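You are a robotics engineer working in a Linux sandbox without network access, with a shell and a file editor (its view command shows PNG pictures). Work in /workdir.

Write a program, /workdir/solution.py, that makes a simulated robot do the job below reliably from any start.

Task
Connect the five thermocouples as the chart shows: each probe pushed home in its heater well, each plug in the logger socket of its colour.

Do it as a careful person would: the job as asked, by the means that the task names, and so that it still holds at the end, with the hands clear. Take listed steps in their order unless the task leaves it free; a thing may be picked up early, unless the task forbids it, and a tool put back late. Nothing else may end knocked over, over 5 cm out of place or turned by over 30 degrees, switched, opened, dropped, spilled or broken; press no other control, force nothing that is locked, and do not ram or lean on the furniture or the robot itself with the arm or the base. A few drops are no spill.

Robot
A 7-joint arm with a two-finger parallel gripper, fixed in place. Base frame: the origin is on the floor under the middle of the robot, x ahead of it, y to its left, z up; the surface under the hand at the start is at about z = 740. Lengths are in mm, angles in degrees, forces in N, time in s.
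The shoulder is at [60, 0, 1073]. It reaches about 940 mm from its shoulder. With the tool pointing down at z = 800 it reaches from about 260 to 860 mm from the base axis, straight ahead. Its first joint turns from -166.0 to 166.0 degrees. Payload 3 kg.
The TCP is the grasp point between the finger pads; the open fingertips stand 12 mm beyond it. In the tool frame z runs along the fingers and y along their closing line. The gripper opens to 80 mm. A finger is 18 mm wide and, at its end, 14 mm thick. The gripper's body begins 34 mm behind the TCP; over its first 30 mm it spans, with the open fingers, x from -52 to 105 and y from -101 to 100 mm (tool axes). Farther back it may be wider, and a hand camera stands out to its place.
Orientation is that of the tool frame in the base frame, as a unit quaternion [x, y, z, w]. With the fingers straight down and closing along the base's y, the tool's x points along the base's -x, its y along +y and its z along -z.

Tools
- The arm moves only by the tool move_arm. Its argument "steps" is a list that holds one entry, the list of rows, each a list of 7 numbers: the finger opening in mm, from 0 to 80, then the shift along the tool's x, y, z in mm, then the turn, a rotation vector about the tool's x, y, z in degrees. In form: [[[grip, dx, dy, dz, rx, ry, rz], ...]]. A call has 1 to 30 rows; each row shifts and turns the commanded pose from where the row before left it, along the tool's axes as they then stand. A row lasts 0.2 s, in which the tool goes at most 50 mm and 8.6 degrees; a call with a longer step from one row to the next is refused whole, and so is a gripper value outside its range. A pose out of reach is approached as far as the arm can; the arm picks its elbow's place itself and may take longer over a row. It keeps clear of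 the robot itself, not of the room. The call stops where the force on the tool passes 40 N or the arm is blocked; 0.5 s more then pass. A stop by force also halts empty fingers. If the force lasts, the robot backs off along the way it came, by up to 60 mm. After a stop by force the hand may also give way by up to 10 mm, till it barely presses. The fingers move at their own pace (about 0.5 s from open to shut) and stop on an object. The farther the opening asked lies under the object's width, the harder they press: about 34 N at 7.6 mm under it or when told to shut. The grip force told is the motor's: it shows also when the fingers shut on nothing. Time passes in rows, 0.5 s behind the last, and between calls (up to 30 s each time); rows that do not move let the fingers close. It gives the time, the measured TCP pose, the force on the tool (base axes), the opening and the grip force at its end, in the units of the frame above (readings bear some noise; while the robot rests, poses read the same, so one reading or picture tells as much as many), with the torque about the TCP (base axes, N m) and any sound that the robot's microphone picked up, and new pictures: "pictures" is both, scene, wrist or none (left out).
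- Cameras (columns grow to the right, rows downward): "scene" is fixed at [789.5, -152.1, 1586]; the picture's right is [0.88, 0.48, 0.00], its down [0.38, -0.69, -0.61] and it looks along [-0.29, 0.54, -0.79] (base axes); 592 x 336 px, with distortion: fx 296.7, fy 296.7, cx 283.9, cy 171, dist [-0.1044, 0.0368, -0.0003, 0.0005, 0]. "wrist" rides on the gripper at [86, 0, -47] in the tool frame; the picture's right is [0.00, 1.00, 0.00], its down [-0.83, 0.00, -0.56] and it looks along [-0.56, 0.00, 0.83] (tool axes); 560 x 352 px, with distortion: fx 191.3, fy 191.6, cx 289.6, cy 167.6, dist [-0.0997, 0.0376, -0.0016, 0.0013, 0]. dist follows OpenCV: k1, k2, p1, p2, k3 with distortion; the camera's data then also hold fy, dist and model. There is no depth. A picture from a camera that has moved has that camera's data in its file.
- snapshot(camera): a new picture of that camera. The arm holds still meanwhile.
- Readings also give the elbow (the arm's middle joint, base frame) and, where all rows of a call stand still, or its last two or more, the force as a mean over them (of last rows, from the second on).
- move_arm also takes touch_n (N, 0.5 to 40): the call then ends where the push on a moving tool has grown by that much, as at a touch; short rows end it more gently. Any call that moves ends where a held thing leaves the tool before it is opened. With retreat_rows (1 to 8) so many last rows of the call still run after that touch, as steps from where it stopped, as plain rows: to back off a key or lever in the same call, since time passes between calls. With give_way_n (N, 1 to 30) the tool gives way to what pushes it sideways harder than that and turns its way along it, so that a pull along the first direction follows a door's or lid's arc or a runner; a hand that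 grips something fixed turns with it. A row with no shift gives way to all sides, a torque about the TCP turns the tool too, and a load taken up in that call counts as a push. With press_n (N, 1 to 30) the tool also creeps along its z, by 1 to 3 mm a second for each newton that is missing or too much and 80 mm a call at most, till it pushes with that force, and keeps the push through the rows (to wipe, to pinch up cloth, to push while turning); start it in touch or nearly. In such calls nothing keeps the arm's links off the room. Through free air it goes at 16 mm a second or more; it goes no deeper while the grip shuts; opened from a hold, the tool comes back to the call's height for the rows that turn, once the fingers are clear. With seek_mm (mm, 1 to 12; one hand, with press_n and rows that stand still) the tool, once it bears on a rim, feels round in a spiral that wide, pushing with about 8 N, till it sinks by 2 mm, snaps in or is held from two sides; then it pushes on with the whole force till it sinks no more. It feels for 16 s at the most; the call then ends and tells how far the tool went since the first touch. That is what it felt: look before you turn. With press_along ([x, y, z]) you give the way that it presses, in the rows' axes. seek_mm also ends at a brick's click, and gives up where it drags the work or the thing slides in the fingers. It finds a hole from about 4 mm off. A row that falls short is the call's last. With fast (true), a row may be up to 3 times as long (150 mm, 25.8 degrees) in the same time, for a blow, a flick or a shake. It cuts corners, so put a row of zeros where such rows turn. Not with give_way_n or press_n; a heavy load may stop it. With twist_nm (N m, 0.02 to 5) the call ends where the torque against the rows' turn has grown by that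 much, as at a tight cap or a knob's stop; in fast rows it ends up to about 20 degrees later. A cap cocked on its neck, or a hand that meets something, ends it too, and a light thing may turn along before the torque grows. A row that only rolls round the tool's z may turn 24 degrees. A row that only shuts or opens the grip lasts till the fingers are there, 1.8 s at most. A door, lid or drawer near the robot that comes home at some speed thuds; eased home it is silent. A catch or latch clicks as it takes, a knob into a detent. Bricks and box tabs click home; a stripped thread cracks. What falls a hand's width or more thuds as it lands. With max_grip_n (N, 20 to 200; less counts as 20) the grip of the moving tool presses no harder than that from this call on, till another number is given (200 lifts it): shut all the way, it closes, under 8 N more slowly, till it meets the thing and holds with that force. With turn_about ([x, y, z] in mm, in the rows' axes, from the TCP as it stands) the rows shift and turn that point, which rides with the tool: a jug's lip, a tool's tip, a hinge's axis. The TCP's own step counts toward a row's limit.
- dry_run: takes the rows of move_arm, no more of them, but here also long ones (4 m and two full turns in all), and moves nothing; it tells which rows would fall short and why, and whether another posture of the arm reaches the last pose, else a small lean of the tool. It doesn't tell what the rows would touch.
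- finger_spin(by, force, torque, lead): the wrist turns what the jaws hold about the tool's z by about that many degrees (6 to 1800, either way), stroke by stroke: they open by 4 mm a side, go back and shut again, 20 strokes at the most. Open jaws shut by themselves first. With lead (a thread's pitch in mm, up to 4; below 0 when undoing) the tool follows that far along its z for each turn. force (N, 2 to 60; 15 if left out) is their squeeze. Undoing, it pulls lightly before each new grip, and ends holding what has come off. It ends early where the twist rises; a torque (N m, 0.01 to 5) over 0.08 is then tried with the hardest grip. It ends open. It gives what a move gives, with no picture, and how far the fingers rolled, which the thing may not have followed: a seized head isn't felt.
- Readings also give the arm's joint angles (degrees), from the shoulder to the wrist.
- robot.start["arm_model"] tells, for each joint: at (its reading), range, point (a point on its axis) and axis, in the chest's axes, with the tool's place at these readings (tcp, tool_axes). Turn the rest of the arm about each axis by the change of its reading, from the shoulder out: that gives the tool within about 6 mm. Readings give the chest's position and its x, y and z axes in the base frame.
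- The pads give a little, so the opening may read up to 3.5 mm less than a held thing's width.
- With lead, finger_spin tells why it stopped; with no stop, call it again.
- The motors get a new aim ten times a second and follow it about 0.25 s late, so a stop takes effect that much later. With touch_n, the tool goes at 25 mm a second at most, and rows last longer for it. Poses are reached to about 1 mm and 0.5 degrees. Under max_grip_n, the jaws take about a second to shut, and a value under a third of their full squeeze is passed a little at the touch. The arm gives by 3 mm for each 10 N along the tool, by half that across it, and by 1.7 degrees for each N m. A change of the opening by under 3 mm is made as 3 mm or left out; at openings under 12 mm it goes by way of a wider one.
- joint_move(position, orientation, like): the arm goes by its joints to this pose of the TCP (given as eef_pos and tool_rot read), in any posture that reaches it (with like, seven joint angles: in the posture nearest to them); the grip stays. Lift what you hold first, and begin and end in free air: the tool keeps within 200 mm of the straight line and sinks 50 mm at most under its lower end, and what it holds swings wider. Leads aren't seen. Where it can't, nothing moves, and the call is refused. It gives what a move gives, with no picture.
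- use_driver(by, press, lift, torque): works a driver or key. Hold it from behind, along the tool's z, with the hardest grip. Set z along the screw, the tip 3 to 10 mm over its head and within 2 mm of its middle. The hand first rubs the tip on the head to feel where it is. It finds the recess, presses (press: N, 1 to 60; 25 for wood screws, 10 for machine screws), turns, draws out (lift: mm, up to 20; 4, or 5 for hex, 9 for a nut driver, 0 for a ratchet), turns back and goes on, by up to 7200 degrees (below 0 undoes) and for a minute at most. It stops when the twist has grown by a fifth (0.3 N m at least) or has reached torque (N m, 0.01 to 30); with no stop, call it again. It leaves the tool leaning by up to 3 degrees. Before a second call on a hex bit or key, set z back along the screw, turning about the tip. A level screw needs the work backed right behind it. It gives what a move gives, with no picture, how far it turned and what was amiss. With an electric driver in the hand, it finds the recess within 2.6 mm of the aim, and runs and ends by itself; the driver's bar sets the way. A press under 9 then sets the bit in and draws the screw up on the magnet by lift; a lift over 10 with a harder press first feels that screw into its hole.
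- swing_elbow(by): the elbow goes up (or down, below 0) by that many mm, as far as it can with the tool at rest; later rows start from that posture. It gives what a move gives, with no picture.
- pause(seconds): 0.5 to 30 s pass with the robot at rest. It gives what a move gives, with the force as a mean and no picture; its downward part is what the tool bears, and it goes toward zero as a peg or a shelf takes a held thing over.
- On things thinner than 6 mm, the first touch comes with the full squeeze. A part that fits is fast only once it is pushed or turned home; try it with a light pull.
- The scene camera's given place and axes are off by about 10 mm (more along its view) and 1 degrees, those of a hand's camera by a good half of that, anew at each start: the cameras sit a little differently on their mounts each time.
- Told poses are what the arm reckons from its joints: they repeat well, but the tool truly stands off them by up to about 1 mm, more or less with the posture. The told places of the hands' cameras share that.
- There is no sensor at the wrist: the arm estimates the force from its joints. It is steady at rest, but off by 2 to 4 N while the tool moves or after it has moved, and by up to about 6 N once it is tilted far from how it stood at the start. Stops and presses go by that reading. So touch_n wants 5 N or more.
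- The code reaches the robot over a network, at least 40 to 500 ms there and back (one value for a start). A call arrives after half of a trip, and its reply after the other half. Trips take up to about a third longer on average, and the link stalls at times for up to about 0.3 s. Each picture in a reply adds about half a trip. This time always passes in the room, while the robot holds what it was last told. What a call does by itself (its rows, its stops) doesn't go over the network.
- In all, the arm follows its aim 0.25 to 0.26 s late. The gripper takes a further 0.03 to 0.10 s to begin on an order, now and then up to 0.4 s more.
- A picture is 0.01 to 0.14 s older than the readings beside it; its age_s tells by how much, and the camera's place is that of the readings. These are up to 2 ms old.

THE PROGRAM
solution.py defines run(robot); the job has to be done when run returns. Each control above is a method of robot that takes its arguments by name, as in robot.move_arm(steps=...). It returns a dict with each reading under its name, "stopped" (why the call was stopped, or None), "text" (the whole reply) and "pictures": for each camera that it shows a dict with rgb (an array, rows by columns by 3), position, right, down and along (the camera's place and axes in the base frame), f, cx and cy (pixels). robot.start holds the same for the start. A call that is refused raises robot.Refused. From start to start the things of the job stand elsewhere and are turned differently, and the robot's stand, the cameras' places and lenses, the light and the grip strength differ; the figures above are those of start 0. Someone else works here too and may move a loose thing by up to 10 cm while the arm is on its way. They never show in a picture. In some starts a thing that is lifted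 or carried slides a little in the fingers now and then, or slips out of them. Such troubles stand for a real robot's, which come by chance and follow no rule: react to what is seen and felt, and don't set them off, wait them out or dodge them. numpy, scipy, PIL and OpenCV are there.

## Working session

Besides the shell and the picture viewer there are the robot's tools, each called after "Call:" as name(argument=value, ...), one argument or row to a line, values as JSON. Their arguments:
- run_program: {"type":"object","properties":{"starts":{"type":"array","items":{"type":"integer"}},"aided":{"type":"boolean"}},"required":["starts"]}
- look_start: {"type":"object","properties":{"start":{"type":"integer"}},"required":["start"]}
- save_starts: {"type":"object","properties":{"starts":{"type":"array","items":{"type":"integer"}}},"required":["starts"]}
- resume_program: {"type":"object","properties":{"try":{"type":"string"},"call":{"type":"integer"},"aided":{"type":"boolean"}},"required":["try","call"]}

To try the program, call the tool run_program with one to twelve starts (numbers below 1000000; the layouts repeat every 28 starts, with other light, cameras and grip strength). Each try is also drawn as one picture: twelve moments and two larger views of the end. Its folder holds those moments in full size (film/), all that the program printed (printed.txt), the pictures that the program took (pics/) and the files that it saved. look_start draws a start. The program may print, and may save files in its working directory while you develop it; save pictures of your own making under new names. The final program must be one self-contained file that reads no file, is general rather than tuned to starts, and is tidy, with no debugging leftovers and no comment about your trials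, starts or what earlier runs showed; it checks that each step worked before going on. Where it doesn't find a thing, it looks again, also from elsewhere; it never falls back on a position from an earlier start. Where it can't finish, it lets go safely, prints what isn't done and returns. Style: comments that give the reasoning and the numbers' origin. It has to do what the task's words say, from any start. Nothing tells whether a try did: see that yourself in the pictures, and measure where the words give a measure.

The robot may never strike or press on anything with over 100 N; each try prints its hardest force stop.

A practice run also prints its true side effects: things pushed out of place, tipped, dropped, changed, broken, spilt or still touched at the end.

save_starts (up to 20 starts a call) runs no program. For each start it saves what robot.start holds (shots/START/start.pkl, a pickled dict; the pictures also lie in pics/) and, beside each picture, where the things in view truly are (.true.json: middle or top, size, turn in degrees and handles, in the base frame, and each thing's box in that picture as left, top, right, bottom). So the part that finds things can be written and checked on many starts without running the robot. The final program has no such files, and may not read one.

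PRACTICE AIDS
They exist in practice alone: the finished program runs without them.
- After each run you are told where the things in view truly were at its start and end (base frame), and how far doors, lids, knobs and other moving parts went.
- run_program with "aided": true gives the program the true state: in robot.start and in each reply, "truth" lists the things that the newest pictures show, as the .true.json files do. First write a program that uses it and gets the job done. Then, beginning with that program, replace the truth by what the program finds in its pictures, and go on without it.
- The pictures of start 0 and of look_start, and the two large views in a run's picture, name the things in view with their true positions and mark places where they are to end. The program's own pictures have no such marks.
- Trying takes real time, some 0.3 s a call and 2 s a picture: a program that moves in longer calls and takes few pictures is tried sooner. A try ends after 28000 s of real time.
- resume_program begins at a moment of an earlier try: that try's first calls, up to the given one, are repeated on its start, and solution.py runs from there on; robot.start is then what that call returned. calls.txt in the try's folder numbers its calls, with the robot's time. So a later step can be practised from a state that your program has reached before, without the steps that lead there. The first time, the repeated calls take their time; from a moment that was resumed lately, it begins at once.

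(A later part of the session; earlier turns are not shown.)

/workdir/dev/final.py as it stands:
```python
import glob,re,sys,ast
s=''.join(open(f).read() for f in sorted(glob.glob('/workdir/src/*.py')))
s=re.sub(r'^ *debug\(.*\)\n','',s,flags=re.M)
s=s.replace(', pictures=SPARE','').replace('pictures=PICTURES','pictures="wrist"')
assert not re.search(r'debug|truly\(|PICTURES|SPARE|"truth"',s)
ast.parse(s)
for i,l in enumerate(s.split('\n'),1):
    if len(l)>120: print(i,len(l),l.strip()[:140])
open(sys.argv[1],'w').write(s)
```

```bash
cd /workdir; sed -n 1,420p src/60_job.py
```

```text
# ---------------------------------------------------------------- the job

MAX_STEPS, MAX_ROUNDS = 6, 3
MAX_OUT = {PLUG: 1.25, PROBE: 2.0}     # twice the error of measuring how far a part stands out
SNAG_FORCE = 14.0          # well over the 6 N by which the reading drifts
FIRST_PUSH, FULL_PUSH = 22.0, 30.0     # enough for most push fits, and for the tightest, which take 25 N
SWINGS = (100, 0, 100, 0, -100, 0)     # turns to reseat a probe with; 100 keeps the wrist within its range
# How a nose may be off: (in the plane between the pads, across it, the pitch
# that a plug then has). A hole takes it from about 1.2 mm and 5 degrees off.
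# A plug either has pivoted about its middle, or it lay propped on its pins.
TOUCHES = ([(0, 0, 0), (-2, 0, -6), (2, 0, 4), (-4, 0, -11), (4, 0, 7), (-4.5, 0, -19), (-6, 0, -12), (6, 0, 11)]
           + [(swung, sideways, 2 * swung) for swung in (-1, 1) for sideways in (1.7, -1.7)]
           + [(-8, 0, -15), (8, 0, 15), (-10, 0, -18), (10, 0, 18)])


class Snag(Trouble):
    """The lead is caught or hemmed in; the others have to go first."""


class Job:
    def __init__(self, arm):
        self.arm = arm
        self.bench = Bench(arm)
        self.room = Room(self.bench)
        self.held = None       # the Part in the fingers, posed in the tool frame
        self.taken = None      # the Grasp that picked it up
        self.failed = []       # Grasps that caught nothing, or the wrong thing
        self.unsure = set()    # parts that are in their seats, but maybe not home
        self.swings = {}       # for each seated part, the turns left to reseat it with

    # -- getting about

    def go(self, *path, **options):
        stopped = self.arm.move(*path, **options)
        if stopped:
            raise (Snag if "touch_n" in options else Trouble)("the hand was " + str(stopped))

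    def route(self, goal):
        return self.room.route(self.arm.here, goal, max(self.arm.opening, self.arm.grip), self.held)

    def arrive(self, path, **options):
        """Follows a path, takes a picture and checks that the hand got there."""
        self.go(*path, settle=2, pictures=PICTURES, **options)
        miss = path[-1][0].inverse() @ self.arm.pose
        if np.linalg.norm(miss.p) > 8 or np.linalg.norm(turn_vector(miss.R)) > 4:
            raise Trouble("the arm fell short")

    # -- looking

    def sight(self):
        return Sight(self.arm.view(), self.bench)

    def views(self, eyes):
        """The scene from these camera places, of which the first is high up."""
        arm, sights = self.arm, []
        arm.grip = 80.0
        for eye in eyes:
            pose = camera_pose(eye, azimuth_of(self.bench.logger.x))
            outward = unit((pose.p - SHOULDER) * [1, 1, 0])
            distance = (pose.p - SHOULDER) @ outward
            stop = upright_stop(pose.p + outward * max(330 - distance, 0), winding(pose))
            self.go(*self.route(stop), settle=2, pictures="wrist")
            if not sights and arm.askew:
                arm.repose(*stop)
                arm.look()
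            sights.append(self.sight())
        return Scene(sights, self.bench)

    def over_heater(self):
        return self.views([self.bench.logger.at(0, v, 270) for v in (-60, 60)])

    def survey(self, centre):
        """Three views of a place, none from straight above it, where the
        ceiling light glares on the plugs. Notes the loose parts they show."""
        logger = self.bench.logger
        side = self.room.side(centre)
        scene = self.views([centre * [1, 1, 0] + logger.R @ [-back, side * out, TABLE_Z + height]
                            for back, out, height in ((190, 0, 310), (90, 70, 250), (110, -50, 250))])
        for key in itertools.product(COLOURS, (PLUG, PROBE)):
            if key not in self.room.seated:
                part, known = scene.find(*key), self.room.loose.get(key)
                if known is not None and np.linalg.norm(known.pose.p - centre) < 200:
                    del self.room.loose[key]
                # A poor match does not oust what was seen somewhere else.
                if (part is not None and np.linalg.norm(part.pose.p - centre) < 330
                        and (part.match > 0.65 or key not in self.room.loose)):
                    part.free = scene.free_length(part)
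                    self.room.loose[key] = part
        return scene

    def locate(self, colour, shape):
        """Looks where the part was last seen, then all round the logger."""
        key, logger = (colour, shape), self.bench.logger
        places = [logger.at(u, v, 0) for u, v in ((0, 0), (60, 280), (60, -280), (150, 440), (150, -440))]
        for _ in range(8):
            known = self.room.loose.get(key)
            if known is None and not places:
                break
            centre = known.pose.p if known else places.pop(0)
            scene = self.survey(centre)
            part = self.room.loose.get(key)
            if part is not None and np.linalg.norm(part.pose.p - centre) < 130:
                return part, scene
        raise Trouble("it is nowhere to be seen")

    # -- taking and leaving

    def untried(self, grasps):
        """The first few grasps that have not failed before."""
        return itertools.islice((g for g in grasps if not any(map(g.resembles, self.failed))), 10)

    def can_reach(self, grasp, part=None, put=None):
        """Whether the arm really gets to a grasp, and with the part to its
        seat or to the Grasp that puts it down."""
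        room, lifted = self.room, grasp.raised(HOVER)
        try:
            path = self.route(lifted) + [grasp.pose, lifted]
            if put is not None:
                path += room.route(lifted, put.raised(HOVER), grasp.width, as_held(part, grasp.pose)) + [put.pose]
            elif part is not None:
                held = as_held(part, grasp.pose)
                path += room.delivery(lifted, held) + [room.seat(*part.key).pose @ held.pose.inverse()]
        except Trouble:
            return False
        return self.arm.can_follow(*path)

    def hover(self, grasp):
        arm, pose = self.arm, grasp.pose
        path = self.route(grasp.raised(HOVER))
        # Fingers that point away from the robot bend the wrist back to its
        # limit, unless the forearm is rolled over first.
        away = wrap(azimuth_of(pose.z) - azimuth_of(pose.p - SHOULDER))
        if angle_between(pose.z, -UP) > 40 and abs(away) < 45 and np.linalg.norm(pose.p - SHOULDER) < 830:
            high, heading = grasp.raised(TABLE_Z + 230 - pose.p[2])
            if arm.repose(high, heading, 135 if heading < azimuth_of(pose.p - SHOULDER) else -135):
                path = [grasp.raised(HOVER)]
        arm.grip = grasp.opening
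        self.arrive(path)

    def lower(self, pose, feel=False):
        """Down to a pose, the last of the way gently; False if something is in
        the way. To feel for the table it aims 5 mm lower: the arm gives 3 mm
        before it senses 10 N."""
        stopped = self.arm.move(pose.shifted(UP * 18), step=5, touch_n=12)
        if not stopped:
            stopped = self.arm.move(pose.shifted(-UP * 5 * feel), step=2.5, touch_n=9)
        down = self.arm.pose.p[2] < pose.p[2] + 4.5
        if stopped:
            self.arm.move(self.arm.pose.shifted(UP * 0.6))
        return down

    def take(self, part, grasp):
        """Picks a part up and lifts it."""
        arm = self.arm
        self.failed.append(grasp)
        self.hover(grasp)
        # It may have been moved since the survey, so it is measured afresh.
        now = fit_part([self.sight()], part, (6, 6, 0.3, 0.01, 10 if part.tilt > 1 else 0.3, 10), (9, 6, 3, 2))
        shift = now.pose.p - part.pose.p
        skew = wrap(azimuth_of(now.pose.x) - azimuth_of(part.pose.x))
        debug("hover", round(now.match, 2), shift.round(1), round(skew, 1))
        pose = upright(now.pose.p * [1, 1, 0], skew) @ grasp.pose.shifted(-part.pose.p * [1, 1, 0])
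        if (now.match < 0.4 or np.linalg.norm(shift) > 6 or abs(skew) > 12
                or not self.room.fits(pose, grasp.opening, self.room.fixed, 1, -1)):
            raise Trouble("it is not where it was seen")
        self.close(grasp.moved(pose), now)
        self.go(arm.pose.shifted(UP * HOVER), step=12, settle=2, pictures=SPARE)
        self.check_grip()
        self.failed.pop()
        debug("held", truly(arm, self.held, True))

    def close(self, grasp, part):
        """From above a grasp, down and onto the part."""
        if not self.lower(grasp.pose):
            raise Trouble("the fingers did not get all the way down")
        self.arm.set_grip(0, pictures=SPARE)
        self.taken = grasp.moved(self.arm.pose)
        self.check_grip()
        self.held = as_held(part, self.arm.pose)

    def check_grip(self):
        # The pads give by up to 3.5 mm.
        if not -4 < self.arm.opening - self.taken.width < 1.5:
            raise Trouble(f"the fingers are {self.arm.opening:.1f} mm apart")

    def put_down(self, grasp):
        self.arrive(self.route(grasp.raised(30)), step=20, touch_n=SNAG_FORCE)
        self.lower(grasp.pose)
        self.let_go(grasp.opening)

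    def let_go(self, opening):
        self.held = None
        self.arm.set_grip(opening)
        self.arm.move(self.arm.pose.shifted(-self.arm.pose.z * HOVER), step=12, settle=2, pictures=PICTURES)

    def recover(self):
        """Empties the hand, if possible where it took its load, and raises it."""
        arm = self.arm
        if self.held is not None and arm.opening > 1:
            heading, lean = heading_and_lean(self.taken.pose.R)
            try:
                # The very same pose may need a posture that the arm has left since.
                for swing, share in itertools.product((0, 30, -30, 60), (1, 0.6)):
                    axes = turn(UP * swing) @ turn(share * lean) @ tool_axes(heading)
                    back = self.taken.moved(Pose(self.taken.pose.p + UP, axes))
                    if (self.room.fits(back.pose, back.opening, self.room.fixed, 1, -1)
                            and arm.can_follow(*self.route(back.raised(30)), back.pose)):
                        return self.put_down(back)
            except Trouble as trouble:
                print("while laying it back:", trouble)
            below = [arm.pose.shifted(-UP * drop) for drop in span(0, max(arm.pose.p[2] - TABLE_Z - 16, 5), 5)]
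            arm.move(*itertools.takewhile(lambda pose: self.room.fits(pose, arm.opening, self.room.solids(self.held)),
                                          below), touch_n=9)
        self.let_go(min(arm.opening + 12, 80) if arm.grip == 0 else arm.grip)

    # -- making a part handy

    def shift(self, part, scene, grasps):
        """Lays a part down where it is handy; False if it cannot be taken."""
        grasps = list(itertools.islice(filter(self.can_reach, self.untried(grasps)), 4))
        solids = self.room.solids(part)
        levelling = turn(unit(np.cross(UP, part.pose.x)) * (90 - angle_between(part.pose.x, UP)))
        for laid, change in itertools.islice(self.room.resting_places(part, scene), 25 if grasps else 0):
            for grasp in grasps:
                # The part squares up to the fingers, so their skew counts as turned already.
                skew = wrap(4 * (winding(grasp.pose) - azimuth_of(part.pose.x))) / 4
                middle = laid.pose.p * [1, 1, 0] + UP * (part.pose.p[2] - underside(part) + TABLE_Z + 1)
                motion = Pose(middle, turn(UP * (change - skew)) @ levelling)
                put = grasp.moved(motion @ grasp.pose.shifted(-part.pose.p))
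                if (self.room.allows(put, solids) and abs(winding(put.pose) - winding(grasp.pose)) < 185
                        and self.can_reach(grasp, part, put)):
                    debug("shift", self.bench.logger.to_local(laid.pose.p).round(), change, "w", grasp.width)
                    self.take(part, grasp)
                    self.put_down(put)
                    self.room.loose[part.key] = laid
                    self.room.laid.setdefault(part.key, []).append(laid.pose.p)
                    return True
        return False

    def tow(self, part, scene):
        """Draws a part out by its cable; False if that cannot be done."""
        plans = (plan for plan in self.room.tows(part, scene) if not any(map(plan[0].resembles, self.failed)))
        for grasp, pull, laid in itertools.islice(plans, 6):
            if self.can_reach(grasp):
                self.failed.append(grasp)
                debug("tow", self.bench.logger.to_local(grasp.pose.p).round(), (pull @ self.bench.logger.R).round())
                self.hover(grasp)
                if self.lower(grasp.pose, feel=True):
                    self.arm.set_grip(0)
                if not 0.5 < self.arm.opening < 5:
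                    raise Trouble("the fingers missed the cable")
                start = self.arm.pose.shifted(UP * TOW_HEIGHT)
                self.room.loose[part.key] = laid
                self.arm.move(start, start.shifted(pull), step=5, touch_n=12)
                self.let_go(grasp.opening)
                return True
        return False

    # -- seating

    def depth(self, seat):
        """How far the held part still is from home."""
        return float((seat.pose.p - (self.arm.pose @ self.held.pose).p) @ seat.pose.x)

    def entries(self, seat, home):
        """Gets the nose into its hole, and yields the pose to push on to.

        A part pivots easily between the pads, so its nose may be off in the
        plane between them, and rubbing it about would only pivot it more.
        It is set down lightly at one place after another instead."""
        arm, way, nose = self.arm, seat.pose.x, seat.shape.nose
        tip = seat.pose.at(seat.shape.half[0] + nose, 0, 0)
        for swung, sideways, pitch in TOUCHES:
            offset = swung * np.cross(home.y, way) + sideways * home.y
            spin = turn(home.y * pitch * (seat.shape is PLUG))
            aim = Pose(tip + offset + spin @ (home.p - tip), spin @ home.R)
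            if swung and not self.room.fits(aim, arm.opening, self.room.fixed, 2, 0):
                continue
            arm.move(aim.shifted(-way * (nose + 5)), step=5, swing=4, touch_n=9)
            arm.move(aim.shifted(-way * (nose + 3)), aim.shifted(-way * 0.4 * nose), step=1.5, touch_n=8)
            if seat.shape is PROBE and swung and self.depth(seat) < nose - 4:
                # There is no room to lean the hand more; coming back over the well sets a probe straight.
                aim = home.shifted(0.25 * offset)
                arm.move(aim.shifted(-way * self.depth(seat)), aim.shifted(-way * 0.4 * nose), step=1.2, touch_n=10)
            self.check_grip()
            debug("entered", swung, sideways, round(nose - self.depth(seat), 1), (arm.force @ seat.pose.R).round(1))
            if self.depth(seat) < 0.7 * nose:
                yield aim
            self.go(arm.pose.shifted(-way * max(nose + 4 - self.depth(seat), 3)), step=4)

    def press_down(self, force):
        """Presses a probe home. Under a downward push the arm bends outward,
        which wedges a probe in its well unless the hand gives way."""
        self.arm.move(settle=11, press_n=force, give_way_n=4, press_along=(-UP @ self.arm.pose.R).tolist())
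        debug("pressed", self.arm.pose.p[2], self.arm.force, "snap" * ("snap" in self.arm.heard))

    def push(self, home, seat):
        """Pushes the held part on till it snaps home and lets go; False if it jams."""
        arm = self.arm
        beyond = home.shifted(seat.pose.x * 24)      # the arm gives up to 21 mm under the full push
        bears = arm.move(beyond, step=1.5, touch_n=FIRST_PUSH, pictures=SPARE)
        short = self.depth(seat)
        debug("pushed", round(short, 1), (self.arm.force @ seat.pose.R).round(1), "snap" * ("snap" in arm.heard))
        # A probe also snaps in on top of a cable, 3.5 mm short.
        on_cable = seat.shape is PROBE and "snap" in arm.heard and 2.6 < short < 5.5
        if seat.shape is PLUG:
            # It may snap in a millimetre short, so it gets the full force in any case.
            arm.move(beyond, step=1.5, touch_n=FULL_PUSH + 3)
            debug("pushed", round(self.depth(seat), 1), (self.arm.force @ seat.pose.R).round(1), "snap" * ("snap" in arm.heard))
        elif bears:
            # No harder than it takes, as a weak grip slides down the handle.
            for force in (FIRST_PUSH, FULL_PUSH):
                if "snap" not in arm.heard and self.depth(seat) > -2:
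                    self.press_down(force)
        if "snap" not in arm.heard and self.depth(seat) > 5:
            return False
        self.unsure.discard(seat.key)
        if "snap" not in arm.heard or on_cable:
            self.unsure.add(seat.key)
        self.room.note_seated(seat)
        self.let_go(2 * seat.shape.half[1] + 9)
        return True

    def insert(self, seat, approach=()):
        home, nose = seat.pose @ self.held.pose.inverse(), seat.shape.nose
        before = home.shifted(-seat.pose.x * (nose + 14))
        self.go(*(approach or [before]), step=10, touch_n=SNAG_FORCE, pictures=PICTURES)
        self.arm.heard.discard("snap")
        if not any(self.push(aim, seat) for aim in itertools.islice(self.entries(seat, home), 3)):
            self.arm.move(self.arm.pose.shifted(-seat.pose.x * nose), before, step=4)
            raise Trouble("it does not go in")

    def seat(self, part, grasp):
        seat = self.room.seat(*part.key)
        self.room.origins[part.key] = part.pose.p
        self.take(part, grasp)
        self.arrive(self.room.delivery(self.arm.here, self.held), step=20, touch_n=SNAG_FORCE)
        debug("held", truly(self.arm, self.held, True))
        # A cable that a probe's tip pushed ahead would end up under its handle,
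        # so it passes over all of them and comes down behind them.
        behind = (seat.pose @ self.held.pose.inverse()).shifted(self.bench.heater.x * 8 + UP * PROBE.nose)
        self.insert(seat, [behind.shifted(UP * height) for height in (LOOP_HEIGHT, 6) if part.shape is PROBE])
        # A probe's cable curls round behind it, away from the side that it came from.
        self.swings[seat.key] = [self.room.side(part.pose.p) * swing for swing in SWINGS]
        self.settle(seat)

    def standing_out(self, seat):
        """How far a part stands out of its seat, seen from where the hand is
        after letting it go; None if it is not there."""
        if seat.shape is PLUG:
            pose = Pose(seat.pose.p + UP * (HOVER + 8), tool_axes(azimuth_of(seat.pose.x)))
        else:
            axes = tool_axes(azimuth_of(self.bench.heater.x), PROBE_LEAN)
            pose = Pose(seat.pose.p - (HOVER + 15) * axes[:, 2], axes)
        found = None
        for aside in (0, 25, -25):
            stop = pose.shifted(aside * pose.y + abs(aside) * UP)
            if np.linalg.norm(self.arm.pose.p - stop.p) > 22:
                self.arrive(self.route((stop, winding(stop))))
            sight = self.sight()
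            out = sight.probe_out(seat) if seat.shape is PROBE else Scene([sight], self.bench).plug_out(seat)
            debug("out", out and round(out, 1), truly(self.arm, seat))
            found = found if out is None else out
            # A cable across the view may hide the part, or make it look far out.
            if out is not None and out < 6:
                break
        return found

    def rake(self, seat):
        """Draws the held probe out and leads its tip round the well, just
        above the block. A cable stays about where it is pushed."""
        heater = self.bench.heater
        middle = (seat.pose @ self.held.pose.inverse()).shifted(UP * (PROBE.nose + 2))
        self.go(middle, step=2.5, settle=2, give_way_n=8)
        # At 22 mm the handle still clears the next probe.
        spiral = [middle.shifted(heater.R @ level(angle) * 22 * min(angle / 180, 1)) for angle in span(0, 540, 30)]
        self.arm.move(*spiral, middle, step=12, touch_n=9, pictures=PICTURES)

    def reseat(self, seat, swing, out=0.0):
        """Draws a part back and pushes it home again. With a swing, a probe is
        turned meanwhile, which moves its own cable aside; without, it rakes
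        away what lies round its well."""
        arm, plug = self.arm, seat.shape is PLUG
        heading = azimuth_of((self.bench.logger if plug else self.bench.heater).x)
        part = Part(*seat.key, seat.pose.shifted(-seat.pose.x * out))
        # So high on a handle, the palm clears the cables of the other probes.
        grasp = Grasp(Pose(part.pose.p + UP * (7 if plug else 18), tool_axes(heading)),
                      2 * seat.shape.half[1] + 11, 2 * seat.shape.half[1])
        if arm.askew:
            self.over_heater()
        self.hover(grasp)
        self.close(grasp, part)
        if plug or not swing:
            heard = set(arm.heard)
            # The arm gives up to 8 mm before the push fit does.
            if plug:
                self.go(arm.pose.shifted(-seat.pose.x * 20), step=2)
            else:
                self.rake(seat)
            arm.heard = heard
            del self.room.seated[seat.key]
            return self.insert(seat)
        lifted = arm.pose.shifted(UP * np.clip(13 - out, 0, 9))
        arm.move(lifted, (Pose(lifted.p, tool_axes(heading + swing)), heading + swing),
                 step=2, swing=6, twist_nm=1.0, settle=2, pictures=SPARE)
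        self.check_grip()
        self.press_down(FULL_PUSH)
        self.unsure.discard(seat.key)      # it was not out far enough to snap again
        self.let_go(grasp.opening)

    def settle(self, seat):
        """Makes sure that a part is home: it also snaps in on top of a cable,
        and then stands out by 3 mm."""
        swings = self.swings.setdefault(seat.key, list(SWINGS))
        while True:
            out = self.standing_out(seat)
            if out is None:
                del self.room.seated[seat.key]
                self.unsure.discard(seat.key)
                raise Trouble("it is not in its seat")
```

```bash
cd /workdir; sed -n 420,560p src/60_job.py; cat src/20_arm.py; cat src/35_room.py; cat dev/build.sh; cat dev/sm2.sh; cat dev/pr.sh
```

```text
                raise Trouble("it is not in its seat")
            if out < MAX_OUT[seat.shape] and seat.key not in self.unsure:
                return
            self.unsure.add(seat.key)
            if not swings:
                return
            self.reseat(seat, swings.pop(0), max(out, 0.0))

    # -- the order of work

    def take_stock(self):
        """The colours in the order of plugging: on each side from the logger
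        outward, so that each cable is laid on top of those before it."""
        logger, outward = self.bench.logger, dict.fromkeys(COLOURS, 999.0)
        for side in (-1, 1):
            self.survey(logger.at(60, side * 280, 0))
        for (colour, shape), part in self.room.loose.items():
            if shape is PLUG:
                # Both the plug and the stretch of cable behind it count; to the left is above 0.
                leg = logger.to_local(part.pose.p - np.outer(span(0, CABLE_LENGTH / 2, 10), part.pose.x))
                distances = np.linalg.norm(leg - [-90, 0, 0], axis=1)
                outward[colour] = np.copysign(distances[0] + distances.min(), leg[0, 1]) / 2
        debug("outward", {k: round(v) for k, v in outward.items()})

        def urgency(colour):
            # Between the sides: a cable to an outer well passes the inner ones, so its probe should come later.
            beyond = sum(other / outward[colour] > 1 for other in outward.values())
            return beyond, abs(self.bench.well_of[colour] - 2)

        return sorted(COLOURS, key=urgency, reverse=True)

    def advance(self, key, steps):
        """One step with a part: seats it, or else makes it handy."""
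        seat = self.room.seat(*key)
        try:
            part, scene = self.locate(*key)
        except Trouble:
            # It may have stayed in its seat when something went wrong there.
            if key not in self.room.origins or self.standing_out(seat) is None:
                raise
            self.room.note_seated(seat)
            self.unsure.add(key)
            return self.settle(seat)
        debug("==", part.colour, part.shape.name, self.bench.logger.to_local(part.pose.p).round(), round(wrap(azimuth_of(part.pose.x) - azimuth_of(self.bench.logger.x))), round(part.match, 2), "free", part.free, truly(self.arm, part))
        if np.linalg.norm(part.pose.p - seat.pose.p) < 10:      # a cable only hid it
            return self.room.note_seated(seat)
        # A tilt is seen only roughly, so at first such a part is laid flat.
        if (not part.covered and part.tilt < 7 + 5 * steps
                and (part.shape is PROBE or scene.imprint(part) > MIN_IMPRINT)):
            # If two moves have not freed it, a kink keeps its own cable near; the grip tells whether that is caught.
            for grasp in self.untried(self.room.grasps(working_grasps, part, scene if steps < 2 else None)):
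                if self.can_reach(grasp, part):
                    return self.seat(part, grasp)
        if not ((not part.covered and self.shift(part, scene, self.room.grasps(moving_grasps, part, scene)))
                or self.tow(part, scene) or self.shift(part, scene, self.room.grasps(moving_grasps, part))):
            raise Snag("there is no way to take it")

    def make_way(self, key):
        """Parks a probe that a later cable would sweep into the logger's corner."""
        known = self.room.loose.get(key)
        # Its own plug may have dragged it by some 150 mm since it was seen.
        if known is not None and self.room.swept().query(known.pose.p)[0] < 150:
            part, scene = self.locate(*key)
            gap = self.room.swept().query(part.pose.to_world([[0, 0, 0], [55, 0, 0]]))[0].min()
            debug("==", part.colour, "park", self.bench.logger.to_local(part.pose.p).round(), round(wrap(azimuth_of(part.pose.x) - azimuth_of(self.bench.logger.x))), round(part.match, 2), "free", part.free, "gap", round(gap))
            # Carried over a lead that lies on its cable, it would get linked with it.
            if gap < SWEEP_GAP / 2 and not PROBE.nose + PROBE.half[0] < part.free < FREE_ENOUGH:
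                self.shift(part, scene, self.room.grasps(moving_grasps, part, scene))

    def attempt(self, key, action, *arguments):
        """Returns what went wrong, or None."""
        try:
            action(*arguments)
        except Trouble as trouble:
            print(f"{key[0]} {key[1].name}: {trouble}")
            self.recover()
            return trouble
        return None

    def connect(self, key):
        for steps in range(MAX_STEPS):
            if key in self.room.seated or (steps > 1 and key not in self.room.loose):
                return
            if isinstance(self.attempt(key, self.advance, key, steps), Snag):
                return self.room.snagged.add(key)

    def inspect(self):
        """Looks everything over from above, as later work may have pulled on
        a lead; returns the seated parts that need a closer look."""
        logger = self.bench.logger
        front = self.views([logger.at(*eye) for eye in ((-130, 0, 310), (-110, 60, 230), (-110, -60, 230))])
        back = self.over_heater()
        amiss, popped = [], "pop" in self.arm.heard      # the sound of a push fit coming out
        self.arm.heard.clear()
        for key, seat in self.room.seated.items():
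            outs = [front.plug_out(seat)] if seat.shape is PLUG else [s.probe_out(seat) for s in back.sights]
            debug("inspect", key[0], key[1].name, outs)
            if popped or key in self.unsure or not any(out is not None and out < MAX_OUT[seat.shape] for out in outs):
                amiss.append(seat)
        return amiss

    def undone(self):
        return [key for key in itertools.product(COLOURS, (PLUG, PROBE))
                if key not in self.room.seated or key in self.unsure]

    def work(self):
        """All plugs go first, as a connected lead hangs across the sockets
        beside its own. The probes go in reverse, so no two cables get linked."""
        order = self.take_stock()
        for _ in range(MAX_ROUNDS):
            self.failed.clear()
            # What fails at first may work once the other leads have gone, hence twice.
            for colour in 2 * order:
                if colour in self.room.unplugged():
                    self.connect((colour, PLUG))
                    if colour not in self.room.unplugged():
                        self.attempt((colour, PROBE), self.make_way, (colour, PROBE))
            for colour in 2 * [colour for colour, shape in reversed(self.room.seated) if shape is PLUG]:
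                self.connect((colour, PROBE))
            for seat in self.inspect():
                self.attempt(seat.key, self.settle, seat)
            if not self.undone():
                break
        self.views([self.bench.logger.at(-150, 0, 330)])


def run(robot):
    try:
        job = Job(Arm(robot))
    except Trouble as trouble:
        return print("Nothing is connected:", trouble)
    try:
        job.work()
    except Trouble as trouble:
        print("Giving up:", trouble)
        job.recover()
    undone = [f"{colour} {shape.name}" for colour, shape in job.undone()]
    print("Not home: " + ", ".join(undone) if undone else "All five thermocouples are connected.")
# ---------------------------------------------------------------- the arm

def along_path(start, path, step, swing):
    """(pose, heading) from start on, at most step mm and swing degrees apart.
    A stop is a Pose, or (Pose, heading) to say which way round to turn."""
    first, heading = start
    for stop in path:
        goal, wound = stop if isinstance(stop, tuple) else (stop, heading)
        (_, lean0), (facing, lean1) = heading_and_lean(first.R), heading_and_lean(goal.R)
        change = wound + wrap(facing - wound) - heading
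        # The 1.15 covers the coupling of lean and heading.
        angle = 1.15 * np.hypot(change, np.linalg.norm(lean1 - lean0))
        count = int(np.ceil(max(np.linalg.norm(goal.p - first.p) / step, angle / swing) - 1e-6))
        for t in np.arange(1, count + 1) / max(count, 1):
            yield (Pose(first.p + t * (goal.p - first.p),
                        turn(lean0 + t * (lean1 - lean0)) @ tool_axes(heading + t * change)),
                   heading + t * change)
        first, heading = goal, heading + change


class Arm:
    """Moves along paths of poses and keeps the latest readings."""

    def __init__(self, robot):
        self.robot = robot
        self.mount = Pose(np.zeros(3), np.eye(3))
        self.grip = float(np.clip(robot.start["gripper_width"], 0, 80))
        self.heading = 0.0
        self.heard = set()
        self.take(robot.start)
        # The last joint reads 0 when the camera looks away from the shoulder.
        turned = azimuth_of(self.pose.p - SHOULDER) - self.joints[6]
        self.heading = turned + wrap(self.heading - turned)

    def take(self, reply):
        self.reply = reply
        self.pose = Pose(reply["eef_pos"], Rotation.from_quat(reply["tool_rot"]).as_matrix())
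        self.force = np.array(reply["wrist_force"], float)
        self.opening = float(reply["gripper_width"])
        self.joints = np.array(reply["joint angles"], float)
        # The heading is not wrapped: it tells which way round the wrist is wound.
        self.heading += wrap(heading_and_lean(self.pose.R)[0] - self.heading)
        self.heard.update(sound for sound in ("snap", "pop") if sound in str(reply.get("heard")))

    @property
    def here(self):
        return self.pose, self.heading

    @property
    def askew(self):
        """Whether the upper arm or the forearm has rolled far from the middle of its range."""
        return max(abs(self.joints[[2, 4]])) > 35

    def rows(self, path, step, swing):
        poses = [self.pose] + [pose for pose, _ in along_path(self.here, path, step, swing)]
        steps = [a.inverse() @ b for a, b in zip(poses, poses[1:])]
        return [[float(self.grip)] + s.p.tolist() + turn_vector(s.R).tolist() for s in steps]

    def move(self, *path, step=45.0, swing=8.4, settle=0, pictures="none", **options):
        """Follows the path; returns why it was stopped, or None."""
        rows = self.rows(path, step, swing)
        rows += [[float(self.grip)] + [0.0] * 6] * max(settle, not rows)
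        # 20 rows turn by under 180 degrees, so take() can follow the winding.
        size = 20 if np.abs(np.array(rows)[:, 4:]).sum() > 150 else 30
        for first in range(0, len(rows), size):
            last = first + size >= len(rows)
            try:
                self.take(self.robot.move_arm(steps=[rows[first:first + size]],
                                              pictures=pictures if last else "none", **options))
            except self.robot.Refused as refusal:
                return f"refused: {refusal}"
            if self.reply["stopped"]:
                break
        return self.reply["stopped"]

    def can_follow(self, *path):
        for coarse in (1, 2, 3, 5, 9):
            rows = self.rows(path, 50.0 * coarse, 8.4 * coarse)
            if len(rows) <= 30:
                break
        try:
            reply = self.robot.dry_run(steps=[rows])
        except self.robot.Refused:
            return False
        return "row" not in str(reply.get("would fall short") or "")

    def repose(self, pose, heading, roll=0.0):
        """Rows let the elbow drift sideways, till the joints run into their
        limits. This goes to a pose with the elbow up and the forearm rolled
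        about as asked; it needs free air. False if the arm cannot."""
        outward = azimuth_of(pose.p - SHOULDER)
        try:
            self.take(self.robot.joint_move(
                position=pose.p.tolist(), orientation=Rotation.from_matrix(pose.R).as_quat().tolist(),
                like=[outward, 15.0, 0.0, 120.0, float(roll), 40.0, float(outward - heading - roll)]))
        except self.robot.Refused:
            return False
        self.heading = heading + wrap(self.heading - heading)
        return True

    def set_grip(self, opening, **options):
        self.grip = float(opening)
        self.move(settle=1, **options)

    def look(self, *path):
        """A hand-camera view at the path's end. Two still rows let the arm
        come to rest, as a picture is older than the pose told with it."""
        if self.move(*path, settle=2, pictures="wrist"):
            raise Trouble("the hand met something on its way to a viewpoint")
        return self.view()

    def view(self):
        picture = (self.reply.get("pictures") or {}).get("wrist")
        if picture is None:
            picture = self.robot.snapshot(camera="wrist")["pictures"]["wrist"]
        return View(picture, self.mount, self.pose, self.opening)


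# ---------------------------------------------------------------- room to move

class Box:
    """A solid between two corners in a frame."""

    def __init__(self, frame, low, high):
        low, high = np.array(low, float), np.array(high, float)
        self.pose = Pose(frame.to_world((low + high) / 2), frame.R)
        self.half = np.abs(high - low) / 2

    def distance(self, points):
        """From the surface; below 0 inside."""
        beyond = np.abs(self.pose.to_local(points)) - self.half
        return np.linalg.norm(np.maximum(beyond, 0), axis=-1) + np.minimum(beyond.max(-1), 0)

    def depth(self, eye, rays, margin=0.0):
        """How far each ray runs before it meets the box; inf if it misses."""
        start, way = self.pose.to_local(eye), rays @ self.pose.R + 1e-9
        near, far = -np.inf, np.inf
        for k in range(3):
            middle, half = -start[k] / way[..., k], (self.half[k] + margin) / np.abs(way[..., k])
            near, far = np.maximum(near, middle - half), np.minimum(far, middle + half)
        return np.where((near < far) & (far > 0), near, np.inf)


def fixtures(bench):
    """The equipment as boxes."""
    depth, width, height = LOGGER_SIZE
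    board = bench.chart @ Pose(np.zeros(3), turn([0, CHART_TILT, 0]))
    return {"logger": Box(bench.logger, (0, -width / 2, 0), (depth, width / 2, height)),
            "logger lugs": Box(bench.logger, (28, -152, 0), (54, 152, 5)),
            "cord outlet": Box(bench.logger, (depth, width / 2, 0), (depth + 42, width / 2 + 26, 8)),
            "heater base": Box(bench.heater, (-58, -129, 0), (51, 129, 42)),
            "heater lugs": Box(bench.heater, (-13, -152, 0), (13, 152, 5)),
            "heater": Box(bench.heater, (-39, -116, 0), (33, 116, WELL_HEIGHT)),
            "chart": Box(board, (-3, -215, 0), (110, 215, 305))}


def slab(xs, ys, z, step=11.0):
    return np.array([(x, y, z) for x in span(*xs, step) for y in span(*ys, step)])


def finger_points(opening):
    """The fingers in the tool frame; they thicken from 14 to 26 mm upward."""
    return np.concatenate([
        slab((-FINGER_HALF_WIDTH, FINGER_HALF_WIDTH), side * (opening / 2 + np.array([0, thick])), z, 7)
        for side in (1, -1) for z, thick in ((FINGER_TIP, 14), (3, 14), (-6, 15), (-20, 22), (-32, 26))])


# The rest of the hand in the tool frame, in slices: the described envelope,
# filled in from scene pictures of the hand.
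HAND_POINTS = np.concatenate(
    [slab((-half, half), (-102, 102), z)                                   # body
     for z, half in ((-34, 13), (-42, 20), (-56, 24), (-70, 26), (-85, 30), (-100, 32))]
    + [slab((-54, -25), (-21, 21), z) for z in (-44, -60, -75, -90)]       # cable box
    + [slab(xs, (-17, 17), z)                                              # camera
       for z, xs in ((-51, (98, 105)), (-61, (86, 110)), (-71, (72, 117)), (-88, (35, 95)))]
    + [slab((-50, 50), (-50, 50), z, 25) for z in (-125, -160, -200, -250)])   # wrist


def flange_of(pose):
    """From the shoulder to the flange. It lies 207 mm behind the TCP, and the
    wrist joint 88 mm beside it (from arm_model)."""
    return pose.at(0, 0, -207) - SHOULDER


def winding(pose):
    """The unwrapped heading of a pose. The last joint (-209 to 119 degrees)
    turns it from 111 to the right of outward to 201 to the left, with 8 to spare."""
    middle = azimuth_of(flange_of(pose)) + 21
    return middle + wrap(heading_and_lean(pose.R)[0] - middle)


def in_reach(pose, spare=20.0):
    """The stretched arm gets the wrist joint 715 mm from the shoulder. A hand
    that leans far gets any heading, as the forearm then rolls with it."""
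    flange = flange_of(pose)
    along = flange @ pose.z
    return (190 < np.hypot(along, np.linalg.norm(flange - along * pose.z) - 88) < 715 - spare
            and (winding(pose) > azimuth_of(flange) - 111 or angle_between(pose.z, -UP) > 40))


def upright_stop(place, heading):
    """The nearest (pose, heading) with the fingers down that the arm can take."""
    outward = azimuth_of(place - SHOULDER)
    heading = float(np.clip(heading, outward - 108, outward + 198))
    pose = Pose(place, tool_axes(heading))
    while not in_reach(pose) and (pose.p - SHOULDER) @ level(outward) > 400:
        pose = pose.shifted(-10 * level(outward))
    return pose, heading


#!/bin/sh
cd /workdir && cat src/*.py $@ dev/dbg.py > solution.py && python3 -m py_compile solution.py && rm -rf __pycache__
#!/bin/sh
# only the steps that were not plain
./sm.sh "$@" | grep -vE '^[0-9]+ [a-z]+ [a-z]+ \[[^]]*\] [-0-9]+ [0-9.]+( free [0-9]+)? \| (e1 (NOSNAP \| e0 )?snap out [-0-9.]+|[0-9]+ shift \[[^]]*\] [-0-9]+ w [0-9.]+)$' | sed 's/: the force on the tool changed[^|]*/ /g; s/the hand was //g' | cut -c1-${W:-230}
#!/bin/sh
# pr.sh RUN START... : the probes' seating in brief
r=$1; shift
for s in "$@"; do printf -- "--- $s"; awk '/^[0-9]+ /{n=$1} /twist_nm/{printf " | %d TURN", n} /^>> ==.*probe/{p=1} p && /^>>/ && $2!="held" && $2!="hover" && $2!="shift" && $2!="inspect" && !($2=="well" && $5<60) && $2!="entered" && $2!="pressed" && $NF!="t90" || /^>> ==.*probe/{ if ($2=="==") printf "\n%d %s:", n, $3; else if ($2=="pushed") printf " | %d push %s", n, $3; else if ($2=="out") {o=$3; sub(/.*T\[ */,""); printf " o%s/%s", o, -$1} else printf " | %d %s", n, substr($0,4,60)}' /workdir/runs/${r}_start$s/trace.txt | sed 's/  */ /g' | grep -v ':$' | cut -c1-${W:-520}; done
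```

```bash
cd /workdir/dev && ./build.sh && python3 final.py /tmp/final_check.py; wc -l ../solution.py /tmp/final_check.py; cat dbg.py | head -80; cat sm.sh
```

```text
  2056 ../solution.py
  1997 /tmp/final_check.py
  4053 total


# ---- development wrapper: records every call
import pickle as _pk, time as _tm, traceback as _tb
class _Rec:
    def __init__(s, robot):
        s._r = robot; s.start = robot.start; s.Refused = robot.Refused; s.log = [('start', {}, robot.start)]; s.t0 = _tm.time()
    def __getattr__(s, name):
        f = getattr(s._r, name)
        def call(**kw):
            t = _tm.time(); rep = f(**kw); s.log.append((name, kw, rep)); n = len(s.log) - 1
            o = {k: v for k, v in kw.items() if k != 'steps' and v != 'none'}
            if name == 'dry_run': s.lines.append('%d dry %s' % (n, rep['text'][:150]))
            elif 'eef_pos' in rep:
                s.lines.append('%d %s n=%d %s t=%.1f real=%.0f p=%s F=%s w=%.1f q=%s %s %s' % (n, name, len(kw.get('steps', [[]])[0]), o, rep['clock'], _tm.time() - s.t0, rep['eef_pos'], rep['wrist_force'], rep['gripper_width'], [int(q) for q in rep['joint angles']], rep.get('heard') or '', (rep['stopped'] or '')[:70]))
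            return rep
        return call
    lines = []
_print = print
def print(*a):
    _Rec.lines.append('>> ' + ' '.join(str(x) for x in a))
debug = print
PICTURES, SPARE = "both", "none"
def truly(arm, part, held=False):
    """offset of the true part from this one, in its axes"""
    T = [t for t in (arm.reply.get('truth') or []) if part.shape.name in t['name']]
    if not T: return ''
    if held: part = Part(part.colour, part.shape, arm.pose @ part.pose)
    mid = part.pose.at((part.shape.nose - RELIEF) / 2, 0, 0)
    t = min(T, key=lambda t: np.linalg.norm(t['centre'] - mid))
    return 'T%s y%s t%s' % (((t['centre'] - mid) @ part.pose.R).round().astype(int), t.get('yaw'), t.get('tilt'))
_run = run
def run(robot):
    rec = _Rec(robot)
    try:
        _run(rec)
    except Exception:
        _Rec.lines.append(_tb.format_exc()); _print('CRASH', _tb.format_exc()[-300:])
    finally:
        for _, _, rep in rec.log:
            for p in (rep.get('pictures') or {}).values():
                if 'rgb' in p: p['png'] = cv2.imencode('.png', p.pop('rgb'))[1]
        _pk.dump(rec.log, open('log.pkl', 'wb'))
        open('trace.txt', 'w').write('\n'.join(_Rec.lines) + '\n')
        _print((['']+[l for l in _Rec.lines if l.startswith('>>')])[-1][:200], 'real %.0f' % (_tm.time() - rec.t0))
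#!/bin/sh
# short summary of a run: only steps and troubles
for d in /workdir/runs/$1*; do [ -n "$2" ] && [ "${d##*_start}" != "$2" ] && continue; printf "\n--- ${d##*/}"; awk '/^[0-9]+ /{n=$1} /^>>/{ if ($2=="entered") e++; else if ($2=="==") {sub(/ y[-0-9.]* t90/,""); sub(/ free 200.0/,""); printf "\n%d %s", n, substr($0,7,100)} else if ($2=="pushed") {printf " | e%d %s", e, ($NF=="snap")?"snap":"NOSNAP"; e=0} else if ($2=="out") printf " out %s",$3; else if ($2!="held" && $2!="hover" && $2!="outward" && $2!="inspect" && !($2=="well" && $5=="0")) printf " | %d %s", n, substr($0,4,90)}' $d/trace.txt | sed 's/  */ /g; s/\. / /g; s/\.\]/]/g; s/\[ /[/g; s/ T\[-*[012] -*[012] -*[012]\]//; s/\.0 / /g'; done; echo
```

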